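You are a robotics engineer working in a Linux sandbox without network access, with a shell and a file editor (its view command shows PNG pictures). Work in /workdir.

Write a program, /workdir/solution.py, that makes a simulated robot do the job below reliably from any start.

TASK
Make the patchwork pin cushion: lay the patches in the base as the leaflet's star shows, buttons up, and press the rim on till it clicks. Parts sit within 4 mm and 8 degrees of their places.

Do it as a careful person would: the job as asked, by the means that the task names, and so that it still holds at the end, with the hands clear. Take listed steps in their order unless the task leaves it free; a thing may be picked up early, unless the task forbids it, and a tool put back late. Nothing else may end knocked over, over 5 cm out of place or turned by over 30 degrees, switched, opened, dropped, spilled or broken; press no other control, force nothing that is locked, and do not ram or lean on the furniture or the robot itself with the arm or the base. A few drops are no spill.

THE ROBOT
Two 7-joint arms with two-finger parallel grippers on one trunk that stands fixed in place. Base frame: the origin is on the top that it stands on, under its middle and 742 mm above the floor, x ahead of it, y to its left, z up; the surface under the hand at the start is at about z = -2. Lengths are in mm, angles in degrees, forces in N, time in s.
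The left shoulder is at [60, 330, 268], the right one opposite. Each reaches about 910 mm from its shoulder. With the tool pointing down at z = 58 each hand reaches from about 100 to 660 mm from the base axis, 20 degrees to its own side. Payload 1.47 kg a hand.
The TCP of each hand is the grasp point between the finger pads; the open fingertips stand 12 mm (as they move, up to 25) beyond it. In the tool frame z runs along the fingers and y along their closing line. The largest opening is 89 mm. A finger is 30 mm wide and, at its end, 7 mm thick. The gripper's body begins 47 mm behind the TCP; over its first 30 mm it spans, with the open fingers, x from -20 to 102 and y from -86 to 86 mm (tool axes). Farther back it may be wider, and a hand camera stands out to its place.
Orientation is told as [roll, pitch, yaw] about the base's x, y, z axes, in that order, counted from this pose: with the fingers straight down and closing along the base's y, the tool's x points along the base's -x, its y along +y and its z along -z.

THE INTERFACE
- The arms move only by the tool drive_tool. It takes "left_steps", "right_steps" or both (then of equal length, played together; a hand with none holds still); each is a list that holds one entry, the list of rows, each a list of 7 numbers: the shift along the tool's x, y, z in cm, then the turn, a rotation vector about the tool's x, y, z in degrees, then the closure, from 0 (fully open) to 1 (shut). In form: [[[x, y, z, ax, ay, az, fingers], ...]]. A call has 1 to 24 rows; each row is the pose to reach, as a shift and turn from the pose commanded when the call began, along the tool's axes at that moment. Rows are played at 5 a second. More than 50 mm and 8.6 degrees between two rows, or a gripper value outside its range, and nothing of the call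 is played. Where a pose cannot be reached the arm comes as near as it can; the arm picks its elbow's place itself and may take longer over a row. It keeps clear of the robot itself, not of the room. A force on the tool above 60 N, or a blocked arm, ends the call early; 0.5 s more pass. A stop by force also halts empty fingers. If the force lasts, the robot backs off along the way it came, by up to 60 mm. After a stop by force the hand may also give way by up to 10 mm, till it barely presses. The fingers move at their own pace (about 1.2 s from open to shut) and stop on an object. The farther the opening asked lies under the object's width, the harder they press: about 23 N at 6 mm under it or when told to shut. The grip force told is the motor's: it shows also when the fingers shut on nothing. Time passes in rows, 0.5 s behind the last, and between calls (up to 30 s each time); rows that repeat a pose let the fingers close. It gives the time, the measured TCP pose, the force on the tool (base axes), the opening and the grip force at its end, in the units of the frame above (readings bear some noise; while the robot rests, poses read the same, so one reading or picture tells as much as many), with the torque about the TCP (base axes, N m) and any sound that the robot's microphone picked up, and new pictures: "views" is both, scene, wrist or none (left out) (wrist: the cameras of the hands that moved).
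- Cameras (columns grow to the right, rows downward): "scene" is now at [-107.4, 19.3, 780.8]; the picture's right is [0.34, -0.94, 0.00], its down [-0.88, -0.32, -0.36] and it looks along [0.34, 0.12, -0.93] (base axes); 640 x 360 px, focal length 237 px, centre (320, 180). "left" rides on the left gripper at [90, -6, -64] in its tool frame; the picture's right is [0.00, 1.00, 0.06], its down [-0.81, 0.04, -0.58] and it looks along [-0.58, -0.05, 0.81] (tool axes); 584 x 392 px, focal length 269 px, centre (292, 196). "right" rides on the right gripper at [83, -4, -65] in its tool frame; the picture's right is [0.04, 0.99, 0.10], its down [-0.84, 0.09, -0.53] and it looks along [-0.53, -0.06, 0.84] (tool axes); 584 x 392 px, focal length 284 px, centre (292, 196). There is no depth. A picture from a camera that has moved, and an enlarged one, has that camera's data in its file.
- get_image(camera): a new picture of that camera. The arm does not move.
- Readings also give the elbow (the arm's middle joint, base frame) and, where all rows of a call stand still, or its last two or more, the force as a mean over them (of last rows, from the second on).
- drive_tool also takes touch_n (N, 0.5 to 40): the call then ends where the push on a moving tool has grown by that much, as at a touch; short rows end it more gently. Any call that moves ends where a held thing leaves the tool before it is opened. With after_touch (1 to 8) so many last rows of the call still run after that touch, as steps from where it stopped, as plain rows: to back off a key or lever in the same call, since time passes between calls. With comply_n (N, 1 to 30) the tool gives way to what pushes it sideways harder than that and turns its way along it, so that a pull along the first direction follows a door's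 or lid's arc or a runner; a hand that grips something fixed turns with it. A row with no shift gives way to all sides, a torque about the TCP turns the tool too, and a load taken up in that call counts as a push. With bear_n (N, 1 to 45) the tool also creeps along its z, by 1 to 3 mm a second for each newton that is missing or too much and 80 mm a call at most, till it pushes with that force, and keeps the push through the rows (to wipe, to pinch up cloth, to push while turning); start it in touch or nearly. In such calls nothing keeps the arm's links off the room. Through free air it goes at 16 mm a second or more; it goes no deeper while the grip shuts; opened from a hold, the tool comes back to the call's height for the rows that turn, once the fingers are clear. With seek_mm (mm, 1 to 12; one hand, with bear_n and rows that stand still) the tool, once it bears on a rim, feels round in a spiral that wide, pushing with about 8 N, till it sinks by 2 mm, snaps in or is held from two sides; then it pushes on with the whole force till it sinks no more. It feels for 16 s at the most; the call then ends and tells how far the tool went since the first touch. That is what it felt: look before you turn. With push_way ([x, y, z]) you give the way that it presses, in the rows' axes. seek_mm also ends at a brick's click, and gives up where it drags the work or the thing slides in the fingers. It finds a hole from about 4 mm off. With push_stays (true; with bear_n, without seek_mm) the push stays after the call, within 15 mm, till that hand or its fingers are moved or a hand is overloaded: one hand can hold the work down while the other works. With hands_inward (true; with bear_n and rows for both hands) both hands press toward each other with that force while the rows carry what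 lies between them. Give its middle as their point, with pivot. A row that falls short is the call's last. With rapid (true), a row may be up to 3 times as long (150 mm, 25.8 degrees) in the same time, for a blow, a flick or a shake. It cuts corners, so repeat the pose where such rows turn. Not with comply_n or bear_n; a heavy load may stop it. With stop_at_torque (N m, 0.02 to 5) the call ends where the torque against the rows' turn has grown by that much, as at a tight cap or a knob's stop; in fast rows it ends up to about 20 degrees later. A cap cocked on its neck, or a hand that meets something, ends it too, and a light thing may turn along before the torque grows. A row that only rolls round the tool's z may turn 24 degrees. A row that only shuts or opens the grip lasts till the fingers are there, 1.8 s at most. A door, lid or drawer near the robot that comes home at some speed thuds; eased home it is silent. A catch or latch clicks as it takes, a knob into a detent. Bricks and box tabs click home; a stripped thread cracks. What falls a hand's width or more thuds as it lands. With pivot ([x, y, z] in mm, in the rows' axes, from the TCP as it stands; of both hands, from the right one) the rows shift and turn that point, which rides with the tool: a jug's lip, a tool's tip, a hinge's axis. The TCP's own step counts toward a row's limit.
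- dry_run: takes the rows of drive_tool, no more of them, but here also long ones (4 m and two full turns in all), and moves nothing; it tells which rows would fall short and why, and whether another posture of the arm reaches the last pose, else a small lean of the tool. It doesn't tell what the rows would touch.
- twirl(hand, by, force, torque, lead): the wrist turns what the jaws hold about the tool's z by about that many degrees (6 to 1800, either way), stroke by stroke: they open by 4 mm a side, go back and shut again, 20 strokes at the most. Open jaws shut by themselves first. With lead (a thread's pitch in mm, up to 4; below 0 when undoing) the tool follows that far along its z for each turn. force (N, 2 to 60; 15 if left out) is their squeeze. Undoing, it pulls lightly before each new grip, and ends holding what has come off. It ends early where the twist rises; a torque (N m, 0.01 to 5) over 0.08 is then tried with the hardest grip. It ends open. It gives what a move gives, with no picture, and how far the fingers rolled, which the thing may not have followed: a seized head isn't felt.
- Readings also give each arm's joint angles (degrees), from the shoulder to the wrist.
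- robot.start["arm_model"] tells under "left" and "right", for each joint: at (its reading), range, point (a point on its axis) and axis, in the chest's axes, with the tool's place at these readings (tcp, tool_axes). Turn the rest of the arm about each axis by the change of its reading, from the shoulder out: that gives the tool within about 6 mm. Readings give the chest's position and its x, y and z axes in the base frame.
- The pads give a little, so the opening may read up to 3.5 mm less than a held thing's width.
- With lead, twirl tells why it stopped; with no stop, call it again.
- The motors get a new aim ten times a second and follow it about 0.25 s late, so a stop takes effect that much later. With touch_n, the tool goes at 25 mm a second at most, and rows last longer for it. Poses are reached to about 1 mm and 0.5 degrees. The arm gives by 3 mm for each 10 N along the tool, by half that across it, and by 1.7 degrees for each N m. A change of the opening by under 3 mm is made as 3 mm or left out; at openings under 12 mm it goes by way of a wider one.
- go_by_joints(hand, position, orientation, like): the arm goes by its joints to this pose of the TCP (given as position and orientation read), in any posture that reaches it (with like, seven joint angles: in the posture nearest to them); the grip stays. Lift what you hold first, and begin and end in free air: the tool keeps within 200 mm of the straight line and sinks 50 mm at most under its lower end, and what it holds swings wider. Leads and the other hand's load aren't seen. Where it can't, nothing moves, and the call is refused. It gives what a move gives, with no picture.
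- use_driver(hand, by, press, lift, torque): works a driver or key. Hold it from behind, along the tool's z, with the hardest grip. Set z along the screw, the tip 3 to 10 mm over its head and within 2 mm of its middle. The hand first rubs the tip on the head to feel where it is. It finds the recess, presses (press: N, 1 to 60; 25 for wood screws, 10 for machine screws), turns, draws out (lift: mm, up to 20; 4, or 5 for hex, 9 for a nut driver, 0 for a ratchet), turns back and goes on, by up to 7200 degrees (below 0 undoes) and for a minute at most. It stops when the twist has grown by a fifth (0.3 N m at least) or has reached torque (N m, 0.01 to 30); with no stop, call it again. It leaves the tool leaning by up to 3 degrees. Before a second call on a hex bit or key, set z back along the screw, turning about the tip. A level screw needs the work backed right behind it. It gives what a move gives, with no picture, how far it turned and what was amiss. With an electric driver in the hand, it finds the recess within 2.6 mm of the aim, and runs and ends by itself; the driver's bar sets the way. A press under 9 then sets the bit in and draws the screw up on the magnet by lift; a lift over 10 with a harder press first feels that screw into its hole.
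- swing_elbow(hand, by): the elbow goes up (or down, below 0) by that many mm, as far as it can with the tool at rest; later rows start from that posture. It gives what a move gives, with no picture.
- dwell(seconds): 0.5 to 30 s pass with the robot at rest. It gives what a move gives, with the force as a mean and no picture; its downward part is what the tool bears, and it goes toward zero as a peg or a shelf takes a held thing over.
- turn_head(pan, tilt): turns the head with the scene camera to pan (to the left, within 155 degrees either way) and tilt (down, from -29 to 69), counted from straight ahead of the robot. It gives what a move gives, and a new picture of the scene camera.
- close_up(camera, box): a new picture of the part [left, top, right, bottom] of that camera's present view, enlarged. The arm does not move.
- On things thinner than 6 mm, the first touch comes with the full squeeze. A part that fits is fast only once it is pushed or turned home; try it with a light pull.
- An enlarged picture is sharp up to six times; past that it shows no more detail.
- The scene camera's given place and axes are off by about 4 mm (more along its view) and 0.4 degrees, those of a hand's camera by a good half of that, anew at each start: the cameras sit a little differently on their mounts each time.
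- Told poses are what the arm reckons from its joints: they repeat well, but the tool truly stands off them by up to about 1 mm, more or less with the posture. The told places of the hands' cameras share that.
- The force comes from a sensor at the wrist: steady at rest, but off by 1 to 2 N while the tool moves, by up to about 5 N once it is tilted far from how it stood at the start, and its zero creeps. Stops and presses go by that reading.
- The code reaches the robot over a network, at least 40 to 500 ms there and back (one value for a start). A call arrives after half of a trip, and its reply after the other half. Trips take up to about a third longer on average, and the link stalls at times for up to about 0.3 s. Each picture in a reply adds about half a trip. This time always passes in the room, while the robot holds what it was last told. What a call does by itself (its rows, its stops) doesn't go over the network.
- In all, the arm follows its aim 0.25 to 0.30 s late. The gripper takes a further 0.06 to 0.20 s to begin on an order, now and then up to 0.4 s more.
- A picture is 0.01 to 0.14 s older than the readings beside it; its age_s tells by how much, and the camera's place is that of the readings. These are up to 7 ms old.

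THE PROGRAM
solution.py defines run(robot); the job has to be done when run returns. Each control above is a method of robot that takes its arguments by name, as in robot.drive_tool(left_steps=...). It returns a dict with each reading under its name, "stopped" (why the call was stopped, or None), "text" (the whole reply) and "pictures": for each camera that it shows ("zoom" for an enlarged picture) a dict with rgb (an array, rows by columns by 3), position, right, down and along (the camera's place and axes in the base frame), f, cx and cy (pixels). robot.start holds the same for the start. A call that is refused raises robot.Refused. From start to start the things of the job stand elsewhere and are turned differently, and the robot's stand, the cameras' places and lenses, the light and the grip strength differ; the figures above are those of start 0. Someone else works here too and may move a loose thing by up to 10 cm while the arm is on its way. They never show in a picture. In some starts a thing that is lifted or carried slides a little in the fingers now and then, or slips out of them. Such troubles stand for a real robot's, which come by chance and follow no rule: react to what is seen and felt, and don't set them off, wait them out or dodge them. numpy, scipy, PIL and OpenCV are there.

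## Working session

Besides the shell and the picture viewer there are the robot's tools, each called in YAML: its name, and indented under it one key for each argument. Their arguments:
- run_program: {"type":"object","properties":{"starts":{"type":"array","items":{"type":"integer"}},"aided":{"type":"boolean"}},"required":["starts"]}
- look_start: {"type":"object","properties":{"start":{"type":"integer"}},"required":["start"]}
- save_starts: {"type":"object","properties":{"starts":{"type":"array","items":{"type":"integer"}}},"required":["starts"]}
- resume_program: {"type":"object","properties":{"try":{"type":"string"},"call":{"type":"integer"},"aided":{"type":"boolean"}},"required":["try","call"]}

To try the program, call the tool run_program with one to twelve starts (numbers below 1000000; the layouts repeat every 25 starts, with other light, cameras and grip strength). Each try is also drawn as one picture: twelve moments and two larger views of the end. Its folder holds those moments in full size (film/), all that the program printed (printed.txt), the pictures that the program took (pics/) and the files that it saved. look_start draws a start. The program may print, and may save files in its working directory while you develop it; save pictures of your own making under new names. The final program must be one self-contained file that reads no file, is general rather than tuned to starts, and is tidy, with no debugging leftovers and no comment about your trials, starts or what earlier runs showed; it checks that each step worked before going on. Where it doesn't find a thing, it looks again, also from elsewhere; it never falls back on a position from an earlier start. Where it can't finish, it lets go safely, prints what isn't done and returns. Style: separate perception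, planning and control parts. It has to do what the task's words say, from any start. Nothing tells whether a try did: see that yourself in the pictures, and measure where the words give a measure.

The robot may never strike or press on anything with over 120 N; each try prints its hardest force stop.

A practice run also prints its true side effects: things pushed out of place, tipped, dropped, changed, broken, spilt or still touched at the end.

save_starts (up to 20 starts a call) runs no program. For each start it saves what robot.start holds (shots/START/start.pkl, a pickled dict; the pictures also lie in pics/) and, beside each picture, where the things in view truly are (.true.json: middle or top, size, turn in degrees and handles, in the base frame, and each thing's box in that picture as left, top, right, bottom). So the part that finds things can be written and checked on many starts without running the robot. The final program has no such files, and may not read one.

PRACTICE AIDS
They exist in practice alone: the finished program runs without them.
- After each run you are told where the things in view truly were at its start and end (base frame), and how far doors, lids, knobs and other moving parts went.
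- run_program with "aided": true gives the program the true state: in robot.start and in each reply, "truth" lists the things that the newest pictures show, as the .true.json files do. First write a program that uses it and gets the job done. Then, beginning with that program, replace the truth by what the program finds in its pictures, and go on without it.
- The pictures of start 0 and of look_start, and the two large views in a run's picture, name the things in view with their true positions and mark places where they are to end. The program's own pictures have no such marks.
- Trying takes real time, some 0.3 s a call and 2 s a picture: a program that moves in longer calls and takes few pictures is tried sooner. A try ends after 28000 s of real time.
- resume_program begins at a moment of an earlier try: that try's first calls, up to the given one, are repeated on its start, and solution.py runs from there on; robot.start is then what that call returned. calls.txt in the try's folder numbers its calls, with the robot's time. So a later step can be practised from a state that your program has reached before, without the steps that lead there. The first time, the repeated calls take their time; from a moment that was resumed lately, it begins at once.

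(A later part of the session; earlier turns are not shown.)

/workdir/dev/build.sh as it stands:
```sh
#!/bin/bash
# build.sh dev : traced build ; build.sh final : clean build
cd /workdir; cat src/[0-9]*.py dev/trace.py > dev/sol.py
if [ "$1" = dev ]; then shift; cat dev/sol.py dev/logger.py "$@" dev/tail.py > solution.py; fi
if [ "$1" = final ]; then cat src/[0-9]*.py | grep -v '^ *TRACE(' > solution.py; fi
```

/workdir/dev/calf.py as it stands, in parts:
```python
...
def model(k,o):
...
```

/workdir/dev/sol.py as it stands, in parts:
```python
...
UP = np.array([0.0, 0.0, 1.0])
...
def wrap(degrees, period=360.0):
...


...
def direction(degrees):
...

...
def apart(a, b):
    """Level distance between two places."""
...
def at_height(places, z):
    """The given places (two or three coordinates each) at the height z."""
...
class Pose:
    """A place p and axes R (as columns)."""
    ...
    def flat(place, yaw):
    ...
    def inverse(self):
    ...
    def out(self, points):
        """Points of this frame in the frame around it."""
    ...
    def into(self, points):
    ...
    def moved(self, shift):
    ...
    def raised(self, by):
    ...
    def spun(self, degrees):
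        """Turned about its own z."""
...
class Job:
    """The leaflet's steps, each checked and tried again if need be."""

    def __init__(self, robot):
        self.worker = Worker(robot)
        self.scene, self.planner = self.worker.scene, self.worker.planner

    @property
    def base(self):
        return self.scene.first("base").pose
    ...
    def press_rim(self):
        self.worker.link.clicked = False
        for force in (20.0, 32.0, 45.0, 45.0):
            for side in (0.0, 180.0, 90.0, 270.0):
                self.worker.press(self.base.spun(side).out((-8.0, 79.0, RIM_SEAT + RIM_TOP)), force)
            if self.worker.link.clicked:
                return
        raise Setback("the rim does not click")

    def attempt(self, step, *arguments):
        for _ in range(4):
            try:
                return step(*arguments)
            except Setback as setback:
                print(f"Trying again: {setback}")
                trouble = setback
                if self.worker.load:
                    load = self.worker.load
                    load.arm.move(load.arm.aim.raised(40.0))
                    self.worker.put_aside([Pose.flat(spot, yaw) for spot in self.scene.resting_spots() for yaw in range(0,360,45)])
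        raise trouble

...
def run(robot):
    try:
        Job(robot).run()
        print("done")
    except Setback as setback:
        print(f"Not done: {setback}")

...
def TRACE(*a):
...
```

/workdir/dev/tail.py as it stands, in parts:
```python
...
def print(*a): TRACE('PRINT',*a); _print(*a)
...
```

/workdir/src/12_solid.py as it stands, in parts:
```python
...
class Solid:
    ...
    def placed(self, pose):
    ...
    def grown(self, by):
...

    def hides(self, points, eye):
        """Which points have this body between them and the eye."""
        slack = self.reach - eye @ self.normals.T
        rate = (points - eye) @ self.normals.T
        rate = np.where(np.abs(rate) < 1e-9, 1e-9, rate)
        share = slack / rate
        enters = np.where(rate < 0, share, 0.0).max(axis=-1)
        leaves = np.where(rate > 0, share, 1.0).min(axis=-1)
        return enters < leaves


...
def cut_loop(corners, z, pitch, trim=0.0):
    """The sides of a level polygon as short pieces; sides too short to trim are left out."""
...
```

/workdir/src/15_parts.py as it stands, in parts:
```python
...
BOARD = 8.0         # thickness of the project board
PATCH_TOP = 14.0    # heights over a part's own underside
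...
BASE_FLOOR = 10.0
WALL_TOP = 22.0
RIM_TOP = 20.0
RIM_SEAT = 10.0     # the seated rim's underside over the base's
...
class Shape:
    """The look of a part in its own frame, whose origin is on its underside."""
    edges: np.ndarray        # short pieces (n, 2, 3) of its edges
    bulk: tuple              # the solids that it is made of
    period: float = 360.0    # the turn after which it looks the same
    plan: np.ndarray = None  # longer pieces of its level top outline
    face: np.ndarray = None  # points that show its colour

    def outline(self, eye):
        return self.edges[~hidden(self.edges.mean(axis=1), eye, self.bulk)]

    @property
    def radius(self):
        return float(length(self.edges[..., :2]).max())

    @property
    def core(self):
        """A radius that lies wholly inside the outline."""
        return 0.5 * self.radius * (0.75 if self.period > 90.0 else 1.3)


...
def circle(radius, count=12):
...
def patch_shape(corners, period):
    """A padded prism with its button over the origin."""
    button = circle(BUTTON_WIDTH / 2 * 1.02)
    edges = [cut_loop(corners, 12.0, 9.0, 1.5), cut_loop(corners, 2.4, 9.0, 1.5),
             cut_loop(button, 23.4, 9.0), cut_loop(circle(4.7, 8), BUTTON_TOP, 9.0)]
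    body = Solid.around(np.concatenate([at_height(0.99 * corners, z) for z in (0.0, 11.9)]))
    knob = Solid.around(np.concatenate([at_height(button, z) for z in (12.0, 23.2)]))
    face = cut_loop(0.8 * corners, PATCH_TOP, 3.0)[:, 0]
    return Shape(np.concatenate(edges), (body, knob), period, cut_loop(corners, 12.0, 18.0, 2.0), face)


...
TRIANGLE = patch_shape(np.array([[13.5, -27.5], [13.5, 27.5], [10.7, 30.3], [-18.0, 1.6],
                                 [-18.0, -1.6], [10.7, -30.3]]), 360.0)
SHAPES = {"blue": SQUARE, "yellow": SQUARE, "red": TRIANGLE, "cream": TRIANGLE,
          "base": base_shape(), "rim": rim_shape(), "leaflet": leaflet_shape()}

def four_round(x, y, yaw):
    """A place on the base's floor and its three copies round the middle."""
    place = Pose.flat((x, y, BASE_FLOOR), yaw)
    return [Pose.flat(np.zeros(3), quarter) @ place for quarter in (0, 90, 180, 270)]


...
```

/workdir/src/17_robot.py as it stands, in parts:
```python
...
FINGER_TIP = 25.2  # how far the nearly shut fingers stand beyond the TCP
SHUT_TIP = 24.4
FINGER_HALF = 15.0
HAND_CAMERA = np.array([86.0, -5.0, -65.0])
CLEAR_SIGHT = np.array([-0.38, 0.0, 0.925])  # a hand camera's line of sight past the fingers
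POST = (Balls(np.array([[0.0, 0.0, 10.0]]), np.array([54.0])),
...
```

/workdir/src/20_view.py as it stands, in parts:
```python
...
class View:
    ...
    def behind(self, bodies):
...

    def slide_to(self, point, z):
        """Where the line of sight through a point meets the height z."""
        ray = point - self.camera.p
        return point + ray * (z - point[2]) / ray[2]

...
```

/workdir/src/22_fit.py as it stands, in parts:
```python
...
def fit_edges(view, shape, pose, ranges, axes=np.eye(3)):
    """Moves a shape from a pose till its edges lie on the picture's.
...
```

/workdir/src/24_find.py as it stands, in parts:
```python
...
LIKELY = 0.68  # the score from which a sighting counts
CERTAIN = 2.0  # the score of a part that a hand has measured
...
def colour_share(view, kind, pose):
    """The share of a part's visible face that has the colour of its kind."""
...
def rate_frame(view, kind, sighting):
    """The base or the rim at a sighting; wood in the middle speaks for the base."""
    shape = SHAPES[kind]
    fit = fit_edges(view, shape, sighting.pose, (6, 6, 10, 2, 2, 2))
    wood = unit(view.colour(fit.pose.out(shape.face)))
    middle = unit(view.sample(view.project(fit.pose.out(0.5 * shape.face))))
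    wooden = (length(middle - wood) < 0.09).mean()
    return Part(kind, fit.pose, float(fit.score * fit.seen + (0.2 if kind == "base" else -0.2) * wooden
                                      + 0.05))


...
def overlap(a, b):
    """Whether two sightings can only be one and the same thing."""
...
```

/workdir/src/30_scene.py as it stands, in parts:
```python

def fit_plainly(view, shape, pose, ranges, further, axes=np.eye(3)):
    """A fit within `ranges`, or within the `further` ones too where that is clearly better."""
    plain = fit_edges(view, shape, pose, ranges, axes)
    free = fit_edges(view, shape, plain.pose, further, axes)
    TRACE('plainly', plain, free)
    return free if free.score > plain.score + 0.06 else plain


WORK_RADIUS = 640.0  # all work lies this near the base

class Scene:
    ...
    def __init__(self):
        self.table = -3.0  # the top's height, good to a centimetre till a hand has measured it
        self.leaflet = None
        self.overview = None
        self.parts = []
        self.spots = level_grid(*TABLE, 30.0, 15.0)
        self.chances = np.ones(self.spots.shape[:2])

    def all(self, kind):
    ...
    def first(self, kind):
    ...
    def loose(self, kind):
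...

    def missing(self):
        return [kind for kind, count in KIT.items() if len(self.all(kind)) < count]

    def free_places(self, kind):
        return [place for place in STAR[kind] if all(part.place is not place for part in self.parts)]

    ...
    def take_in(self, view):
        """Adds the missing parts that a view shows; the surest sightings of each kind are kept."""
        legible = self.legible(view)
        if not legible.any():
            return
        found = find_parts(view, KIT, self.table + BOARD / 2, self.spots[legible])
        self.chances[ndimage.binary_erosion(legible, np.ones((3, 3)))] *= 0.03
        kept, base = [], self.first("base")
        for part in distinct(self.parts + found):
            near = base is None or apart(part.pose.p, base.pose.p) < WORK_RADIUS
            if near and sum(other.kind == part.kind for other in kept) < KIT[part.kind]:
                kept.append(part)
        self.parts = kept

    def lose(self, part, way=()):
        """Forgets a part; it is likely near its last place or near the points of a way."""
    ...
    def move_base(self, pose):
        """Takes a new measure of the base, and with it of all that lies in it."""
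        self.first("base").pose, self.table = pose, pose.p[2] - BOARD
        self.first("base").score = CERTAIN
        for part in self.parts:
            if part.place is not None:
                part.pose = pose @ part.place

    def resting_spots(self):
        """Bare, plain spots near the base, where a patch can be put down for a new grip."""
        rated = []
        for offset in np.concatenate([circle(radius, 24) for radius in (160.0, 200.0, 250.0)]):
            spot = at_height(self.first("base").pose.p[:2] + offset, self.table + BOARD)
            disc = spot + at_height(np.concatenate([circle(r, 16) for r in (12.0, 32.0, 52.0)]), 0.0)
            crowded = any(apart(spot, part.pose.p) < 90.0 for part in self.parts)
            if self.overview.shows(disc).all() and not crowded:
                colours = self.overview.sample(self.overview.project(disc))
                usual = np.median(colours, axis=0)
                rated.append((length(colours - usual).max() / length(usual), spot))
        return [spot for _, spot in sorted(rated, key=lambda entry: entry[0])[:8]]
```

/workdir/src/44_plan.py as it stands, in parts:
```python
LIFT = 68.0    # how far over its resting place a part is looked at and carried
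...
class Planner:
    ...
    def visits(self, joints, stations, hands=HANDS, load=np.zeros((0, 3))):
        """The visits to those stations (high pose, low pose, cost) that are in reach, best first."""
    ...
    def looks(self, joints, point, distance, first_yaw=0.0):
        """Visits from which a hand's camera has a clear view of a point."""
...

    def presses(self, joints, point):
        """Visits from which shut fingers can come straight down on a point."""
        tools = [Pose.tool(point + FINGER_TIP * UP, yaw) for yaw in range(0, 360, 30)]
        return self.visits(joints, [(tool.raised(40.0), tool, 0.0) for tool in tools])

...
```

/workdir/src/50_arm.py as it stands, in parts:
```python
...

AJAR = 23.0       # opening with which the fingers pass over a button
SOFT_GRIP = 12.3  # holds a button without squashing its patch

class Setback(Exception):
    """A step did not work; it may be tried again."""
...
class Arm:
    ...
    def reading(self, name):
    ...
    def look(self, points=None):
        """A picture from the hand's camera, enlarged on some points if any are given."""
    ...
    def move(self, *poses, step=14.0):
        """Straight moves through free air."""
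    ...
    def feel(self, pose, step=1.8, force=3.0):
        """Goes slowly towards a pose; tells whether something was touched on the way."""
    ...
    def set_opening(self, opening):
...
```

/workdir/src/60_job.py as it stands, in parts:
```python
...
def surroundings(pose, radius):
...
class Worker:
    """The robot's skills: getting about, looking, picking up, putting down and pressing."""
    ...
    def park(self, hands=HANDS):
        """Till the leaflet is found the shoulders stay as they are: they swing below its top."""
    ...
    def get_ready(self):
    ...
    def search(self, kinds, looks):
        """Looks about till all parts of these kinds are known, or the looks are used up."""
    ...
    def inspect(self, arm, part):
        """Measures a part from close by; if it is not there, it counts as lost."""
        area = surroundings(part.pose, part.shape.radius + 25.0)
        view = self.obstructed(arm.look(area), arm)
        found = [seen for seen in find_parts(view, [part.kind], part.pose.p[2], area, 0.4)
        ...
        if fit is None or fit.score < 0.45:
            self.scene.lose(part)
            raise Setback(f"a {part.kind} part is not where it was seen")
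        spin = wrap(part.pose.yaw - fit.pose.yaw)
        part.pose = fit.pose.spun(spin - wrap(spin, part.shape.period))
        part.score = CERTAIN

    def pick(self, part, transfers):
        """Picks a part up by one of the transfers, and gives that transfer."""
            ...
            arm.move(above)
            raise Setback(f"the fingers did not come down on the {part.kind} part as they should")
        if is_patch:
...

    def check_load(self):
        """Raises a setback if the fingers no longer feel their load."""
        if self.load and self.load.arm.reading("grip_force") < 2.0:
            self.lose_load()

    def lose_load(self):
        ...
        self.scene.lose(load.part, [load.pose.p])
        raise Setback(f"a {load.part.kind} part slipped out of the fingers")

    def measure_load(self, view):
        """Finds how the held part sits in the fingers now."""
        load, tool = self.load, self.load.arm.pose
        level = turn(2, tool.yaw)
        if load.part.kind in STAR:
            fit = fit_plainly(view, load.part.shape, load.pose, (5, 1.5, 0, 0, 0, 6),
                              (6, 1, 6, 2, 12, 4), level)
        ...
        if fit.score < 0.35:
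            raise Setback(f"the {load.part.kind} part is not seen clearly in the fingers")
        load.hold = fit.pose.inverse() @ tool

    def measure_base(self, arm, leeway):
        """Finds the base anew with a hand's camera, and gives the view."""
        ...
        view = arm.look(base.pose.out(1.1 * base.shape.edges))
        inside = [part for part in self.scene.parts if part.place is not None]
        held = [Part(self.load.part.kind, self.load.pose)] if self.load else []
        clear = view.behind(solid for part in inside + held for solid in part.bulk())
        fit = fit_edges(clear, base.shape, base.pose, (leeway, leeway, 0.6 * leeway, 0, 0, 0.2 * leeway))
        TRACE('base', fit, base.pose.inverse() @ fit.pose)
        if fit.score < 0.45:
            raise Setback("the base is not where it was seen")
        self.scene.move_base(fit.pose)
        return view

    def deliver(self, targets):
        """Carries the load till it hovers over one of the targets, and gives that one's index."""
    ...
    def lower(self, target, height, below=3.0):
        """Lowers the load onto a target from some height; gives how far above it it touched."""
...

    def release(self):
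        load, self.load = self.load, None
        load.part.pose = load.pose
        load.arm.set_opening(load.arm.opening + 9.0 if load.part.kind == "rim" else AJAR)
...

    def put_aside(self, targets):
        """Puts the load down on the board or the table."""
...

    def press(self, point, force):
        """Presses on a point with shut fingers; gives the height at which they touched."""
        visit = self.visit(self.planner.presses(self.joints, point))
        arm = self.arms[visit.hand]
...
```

View /workdir/dev/m.png

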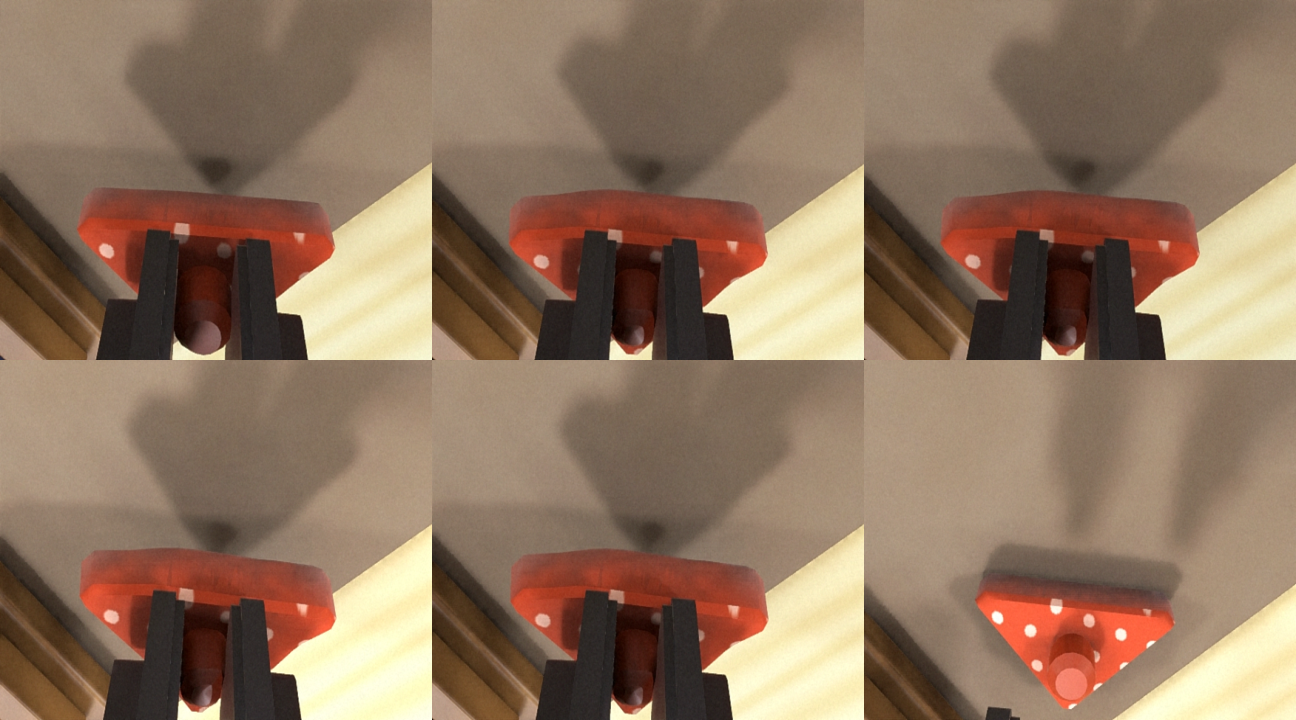

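```bash
cd /workdir && python - <<'E'
s=open('src/15_parts.py').read()
i=s.index('def four_round')
s=s[:i]+'''# Laid among others, a patch shows only its top; a triangle bulges where the fingers squeeze it.
LAID = {kind: shape.only(shape.edges[:, 0, 2] > 10.0) for kind, shape in SHAPES.items()}
HELD = {kind: shape.only(np.abs(shape.edges[..., 1]).min(axis=1) > 13.0) if shape is TRIANGLE else shape
        for kind, shape in SHAPES.items()}


@dataclass(frozen=True, eq=False)
class Place:
    """A part's place in the base's frame.

    The part is let down where it has most room and then slid out of the way of the next ones.
    """
    home: Pose
    entry: np.ndarray  # shifts from home
    snug: np.ndarray


def places(count, home, yaw=0.0, entry=(0.0, 0.0), snug=(0.0, 0.0), z=BASE_FLOOR):
    """A place and its copies round the base's middle."""
    quarters = [Pose.flat(np.zeros(3), 90.0 * i) for i in range(count)]
    return [Place(quarter @ Pose.flat((*home, z), yaw), *quarter.out(at_height([entry, snug], 0.0)))
            for quarter in quarters]


# The leaflet's star, in the leaflet's order.
STAR = {"blue": places(4, (48.0, 48.0), 0.0, (-3.0, -3.0), (1.0, 1.0)),
        "red": places(4, (-9.9, 38.1), 45.0, (1.6, 1.9), (-0.9, -4.4)),
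        "cream": places(4, (9.9, 57.9), 225.0, (-1.0, -1.4), (1.2, 1.0)),
        "yellow": places(1, (0.0, 0.0))}
PLACES = {**STAR, "rim": places(1, (0.0, 0.0), z=RIM_SEAT + 1.0)}
KIT = {"base": 1, **{kind: len(its_places) for kind, its_places in PLACES.items()}}
MIDDLE_GAP = 26.0  # how far from the middle the red triangles must lie to let the last patch in


@dataclass(eq=False)
class Part:
    """A part as last seen; it has a place once it lies in the cushion."""
    kind: str
    pose: Pose
    score: float = 1.0
    place: Place = None

    @property
    def shape(self):
        return SHAPES[self.kind]

    @property
    def name(self):
        return f"a {self.kind} patch" if self.kind in STAR else f"the {self.kind}"

    def bulk(self):
        return [solid.placed(self.pose).grown(1.0) for solid in self.shape.bulk]
'''
s=s.replace('''    @property
    def radius(self):''','''    def only(self, chosen):
        return replace(self, edges=self.edges[chosen])

    def alike(self, pose, model):
        """Of the poses that look the same as `pose`, the one turned most like the model."""
        spin = wrap(model.yaw - pose.yaw)
        return pose.spun(spin - wrap(spin, self.period))

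    @property
    def radius(self):''')
s=s.replace("cut_loop(corners, 12.0, 9.0, 1.5), cut_loop(corners, 2.4, 9.0, 1.5)","cut_loop(corners, 12.0, 6.5, 1.5), cut_loop(corners, 2.4, 6.5, 1.5)")
open('src/15_parts.py','w').write(s)

s=open('src/12_solid.py').read()
s=s.replace('''    def hides(self, points, eye):
        """Which''','''    def holds(self, points):
        return (points @ self.normals.T <= self.reach).all(axis=-1)

    def hides(self, points, eye):
        """Which''')
open('src/12_solid.py','w').write(s)

s=open('src/20_view.py').read()
i=s.index('    def slide_to'); j=s.index('    def box')
s=s[:i]+s[j:]
open('src/20_view.py','w').write(s)

s=open('src/30_scene.py').read()
i=s.index('def fit_plainly'); j=s.index('WORK_RADIUS =')
fp=s[i:j]; s=s[:i]+s[j:]
open('src/22_fit.py','a').write('\n\n'+fp.rstrip()+'\n')
s=s.replace('''        self.overview = None
''','''        self.overview = None
        self.base = None   # the base's pose as a hand last measured it
        self.refuted = []  # sightings that a close look did not bear out
''')
s=s.replace('''    def missing(self):''','''    def laid(self):
        return [part for part in self.parts if part.place is not None]

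    def missing(self):''')
s=s.replace("for place in STAR[kind] if all","for place in PLACES[kind] if all")
s=s.replace('''        self.chances[ndimage''','''        for part in found:
            part.score -= 0.08 * sum(overlap(part, other) for other in self.refuted)
        found = [part for part in found if part.score > LIKELY]
        self.chances[ndimage''')
i=s.index('        self.first("base").pose, self.table'); j=s.index('    def resting_spots')
s=s[:i]+'''        base = self.first("base")
        pose = base.shape.alike(pose, self.base or pose)
        for part in self.laid():
            part.pose = pose @ self.base.inverse() @ part.pose
        base.pose, base.score = pose, CERTAIN
        self.base, self.table = pose, pose.p[2] - BOARD

    def measure_laid(self, view, part):
        """Measures a part in the cushion, and tells whether it is seen to lie flat there."""
        others = [other for other in self.laid() if other is not part]
        view = view.behind(other.bulk()[1] for other in others)
        level = Pose.flat(at_height(part.pose.p, (self.base @ part.place.home).p[2]), part.pose.yaw)
        fit = fit_plainly(view, LAID[part.kind], level, (5, 5, 0, 0, 0, 8), (3, 3, 7, 15, 15, 3))
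        TRACE('laid', part.kind, fit, self.base.into(fit.pose.p) - part.place.home.p, wrap(fit.pose.yaw - self.base.yaw - part.place.home.yaw, part.shape.period), colour_share(view, part.kind, fit.pose))
        part.pose = fit.pose
        return (fit.score > 0.3 and fit.pose.tilt < 8.0 and fit.pose.p[2] - level.p[2] < 4.5
                and colour_share(view, part.kind, fit.pose) > 0.4)

'''+s[j:]
s=s.replace('self.first("base").pose.p[:2] + offset','self.base.p[:2] + offset')
open('src/30_scene.py','w').write(s)

s=open('src/24_find.py').read()
s=s.replace("fit = fit_edges(view, shape, sighting.pose, (6, 6, 10, 2, 2, 2))","fit = fit_edges(view, shape, sighting.pose, (6, 6, 10, 0, 0, 2))")
open('src/24_find.py','w').write(s)

s=open('src/50_arm.py').read()
s=s.replace('''AJAR = 23.0       # opening with which the fingers pass over a button
SOFT_GRIP = 12.3  # holds a button without squashing its patch''','''AJAR = 23.0  # the opening with which the fingers pass over a button
GRIP = 7.0   # asked for, it squeezes any of the parts firmly
RAKE = 16.0  # the opening at which the two fingertips span a square''')
open('src/50_arm.py','w').write(s)

s=open('src/44_plan.py').read()
s=s.replace('''    def presses(self, joints, point):
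        """Visits from which shut fingers can come straight down on a point."""
        tools = [Pose.tool(point + FINGER_TIP * UP, yaw) for yaw in range(0, 360, 30)]
        return self.visits(joints, [(tool.raised(40.0), tool, 0.0) for tool in tools])''','''    def descents(self, joints, point, height, yaws):
        """Visits from which the fingertips can come straight down on a point."""
        tools = [Pose.tool(point + FINGER_TIP * UP, yaw) for yaw in yaws]
        return self.visits(joints, [(tool.raised(height), tool, 0.0) for tool in tools])''')
open('src/44_plan.py','w').write(s)

s=open('src/60_job.py').read()
s=s.replace("SOFT_GRIP","GRIP")
s=s.replace('''            self.scene.lose(part)
            raise Setback(f"a {part.kind} part is not where it was seen")
        spin = wrap(part.pose.yaw - fit.pose.yaw)
        part.pose = fit.pose.spun(spin - wrap(spin, part.shape.period))
        part.score = CERTAIN''','''            self.scene.lose(part)
            self.scene.refuted.append(part)
            raise Setback(f"{part.name} is not where it was seen")
        part.pose, part.score = part.shape.alike(fit.pose, part.pose), CERTAIN''')
s=s.replace('a {part.kind} part','{part.name}').replace('the {part.kind} part','{part.name}').replace('a {load.part.kind} part','{load.part.name}').replace('the {load.part.kind} part','{load.part.name}')
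s=s.replace('self.load.arm.reading("grip_force") < 2.0','self.load.arm.opening < GRIP + 2.0')
s=s.replace('''    def measure_load(self, view):
        """Finds how the held part sits in the fingers now."""
        load, tool = self.load, self.load.arm.pose
''','''    def measure_load(self):
        """Finds how the held part sits in the fingers now."""
        load, tool = self.load, self.load.arm.pose
        view = load.arm.look(surroundings(load.pose, load.part.shape.radius + 8.0))
        self.check_load()
''')
s=s.replace("fit_plainly(view, load.part.shape, load.pose,","fit_plainly(view, HELD[load.part.kind], load.pose,")
s=s.replace('''        inside = [part for part in self.scene.parts if part.place is not None]
''','').replace("in inside + held","in self.scene.laid() + held")
s=s.replace('''        if fit.score < 0.45:
            raise Setback("the base''','''        if fit.score < 0.45:
            self.scene.lose(base)
            raise Setback("the base''')
s=s.replace('''    def release(self):
        load, self.load = self.load, None
''','''    def slide(self, target):
        """Slides the load, which is down, level to a target."""
        arm = self.load.arm
        goal = target @ self.load.hold
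        arm.move(Pose(at_height(goal.p, arm.aim.p[2] + 0.5), goal.R), step=2.0)
        TRACE('slid', target.inverse() @ self.load.pose, arm.reading('wrist_force'))

    def release(self):
        load, self.load = self.load, None
''')
s=s.replace("self.planner.presses(self.joints, point)","self.planner.descents(self.joints, point, 40.0, range(0, 360, 30))")
s=s.replace('''    def press(self''','''    def spread(self):
        """Puts the fingertips into the star's middle and edges the red triangles outwards."""
        middle, base = np.array([0.0, 0.0, BASE_FLOOR + 7.5]), self.scene.base
        visit = self.visit(self.planner.descents(self.joints, base.out(middle), LIFT,
                                                 base.yaw + np.arange(0, 360, 90)))
        arm = self.arms[visit.hand]
        arm.set_opening(RAKE)
        self.measure_base(arm, 6.0)
        tool = self.scene.base @ base.inverse() @ visit.pose.raised(-LIFT)
        arm.move(tool.raised(24.0))
        if arm.feel(tool, step=2.2):
            raise Setback("something lies in the middle of the star")
        reach = MIDDLE_GAP - np.array([FINGER_HALF, arm.opening / 2 + FINGER_THICKNESS, 0.0])
        arm.move(tool)
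        for way in direction(np.array([0.0, 180.0, 90.0, 270.0])):
            arm.move(tool, tool.moved(tool.R @ (reach * way)), step=3.5)
            TRACE('spread', tool.into(arm.pose.p), arm.reading('wrist_force'))
        arm.move(tool, step=5.0)
        arm.move(tool.raised(LIFT))
        return arm

    def press(self''')
open('src/60_job.py','w').write(s)
s=open('src/17_robot.py').read()
s=s.replace("FINGER_HALF = 15.0\n","FINGER_HALF = 15.0\nFINGER_THICKNESS = 7.0\n")
open('src/17_robot.py','w').write(s)
E
cat > src/70_run.py <<'E'


class Job:
    """The leaflet's steps, each checked and tried again if need be."""

    def __init__(self, robot):
        self.worker = Worker(robot)
        self.scene, self.planner = self.worker.scene, self.worker.planner

    def resting_poses(self, period):
        return [Pose.flat(spot, yaw) for spot in self.scene.resting_spots()
                for yaw in np.arange(0.0, period, 45.0)]

    def look_at_base(self):
        worker = self.worker
        middle = self.scene.first("base").pose.p + WALL_TOP * UP
        visit = worker.visit(self.planner.looks(worker.joints, middle, 250.0))
        return worker.measure_base(worker.arms[visit.hand], 25.0)

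    def fetch(self, part, free):
        """Brings a part over one of the free places; gives that place and how it is turned there.

        A part that cannot be taken in a way fit for that is first moved to a handier spot.
        """
        worker, base = self.worker, self.scene.base
        homes = [base @ place.home for place in free]
        transfers = self.planner.transfers(worker.joints, part, homes, True)
        if not transfers and part.kind in STAR:
            spots = self.resting_poses(part.shape.period)
            transfers = self.planner.transfers(worker.joints, part, spots, False)
            worker.put_aside(worker.pick(part, transfers).targets)
            transfers = self.planner.transfers(worker.joints, part, homes, True)
        targets = worker.pick(part, transfers).targets
        index = worker.deliver(targets)
        return free[index * len(free) // len(targets)], base.inverse() @ targets[index]

    def insert(self, place, home, height):
        """Lowers the hovering load into its place; where it catches, it is tried a little aside."""
        worker, scene, load = self.worker, self.scene, self.worker.load
        worker.measure_load()
        worker.measure_base(load.arm, 6.0)
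        for aside in at_height([(0.0, 0.0), *circle(1.5, 6)[[0, 3, 1, 4, 2, 5]]], 0.0):
            entry = home.moved(place.entry + aside)
            over = (scene.base @ entry @ load.hold).raised(height)
            load.arm.move(over.raised(max(load.arm.aim.p[2] - over.p[2], 0.0)), over)
            worker.measure_load()
            if load.part.kind in STAR:
                worker.measure_base(load.arm, 2.0)
            if worker.lower(scene.base @ entry, height - 2.0) < 5.0:
                if place.snug.any():
                    worker.slide(scene.base @ home.moved(place.snug))
                return worker.release()
            load.arm.move(load.arm.aim.raised(5.0))
        raise Setback(f"{load.part.name} does not go into its place")

    def lay(self, kind):
        worker, scene = self.worker, self.scene
        worker.search([kind], 8)
        if not scene.loose(kind):
            raise Setback(f"a {kind} part is nowhere to be seen")
        part = min(scene.loose(kind), key=lambda part: apart(part.pose.p, scene.base.p))
        place, home = self.fetch(part, scene.free_places(kind))
        arm = worker.load.arm
        self.insert(place, home, PATCH_TOP + 6.0)
        part.place = place
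        view = worker.measure_base(arm, 3.0) if kind in STAR else arm.look()
        if not scene.measure_laid(view, part):
            TRACE('NOT FLAT')

    def open_middle(self):
        scene = self.scene
        arm = self.worker.spread()
        for part in scene.all("red"):
            part.pose = scene.base @ part.place.home
        view = self.worker.measure_base(arm, 3.0)
        for part in scene.all("red"):
            scene.measure_laid(view, part)

    def press_rim(self):
        self.worker.link.clicked = False
        for force in (20.0, 32.0, 45.0, 45.0):
            for side in (0.0, 180.0, 90.0, 270.0):
                self.worker.press(self.scene.base.spun(side).out((-8.0, 79.0, RIM_SEAT + RIM_TOP)), force)
            if self.worker.link.clicked:
                return
        raise Setback("the rim does not click")

    def recover(self):
        worker = self.worker
        for hand in worker.busy:
            arm = worker.arms[hand]
            arm.move(arm.aim.raised(max(0.0, self.scene.table + 115.0 - arm.aim.p[2])))
        worker.check_load()
        if worker.load:
            worker.put_aside(self.resting_poses(360.0))
        if self.scene.first("base") is None:
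            worker.search(["base"], 4)
            self.look_at_base()

    def attempt(self, step, *arguments):
        for count in range(4):
            try:
                if count:
                    self.recover()
                return step(*arguments)
            except Setback as setback:
                print(f"Trying again: {setback}")
                trouble = setback
        raise trouble

    def run(self):
        worker = self.worker
        worker.get_ready()
        worker.search(KIT, 4)
        self.look_at_base()
        for kind, its_places in STAR.items():
            if kind == "yellow":
                self.attempt(self.open_middle)
            for _ in its_places:
                self.attempt(self.lay, kind)
        view = self.look_at_base()
        for part in self.scene.laid():
            self.scene.measure_laid(view, part)
        self.attempt(self.lay, "rim")
        self.press_rim()
        worker.visit(self.planner.looks(worker.joints, self.scene.base.p + WALL_TOP * UP, 250.0))
        for hand in worker.busy: worker.arms[hand].look(surroundings(self.scene.base, 140))
        worker.park()


def run(robot):
    try:
        Job(robot).run()
        print("done")
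    except Setback as setback:
        print(f"Not done: {setback}")
E
dev/build.sh dev; python -c "
import solution as s
print(len(s.HELD['red'].edges),len(s.LAID['rim'].edges),s.STAR['red'][1])"; python -m pyflakes solution.py 2>&1 | head
```

```text
16 76 Place(home=Pose(p=array([-38.1,  -9.9,  10. ]), R=array([[-0.7, -0.7,  0. ],
       [ 0.7, -0.7,  0. ],
       [ 0. ,  0. ,  1. ]])), entry=array([-1.9,  1.6,  0. ]), snug=array([ 4.4, -0.9,  0. ]))
python3.13: No module named pyflakes
```

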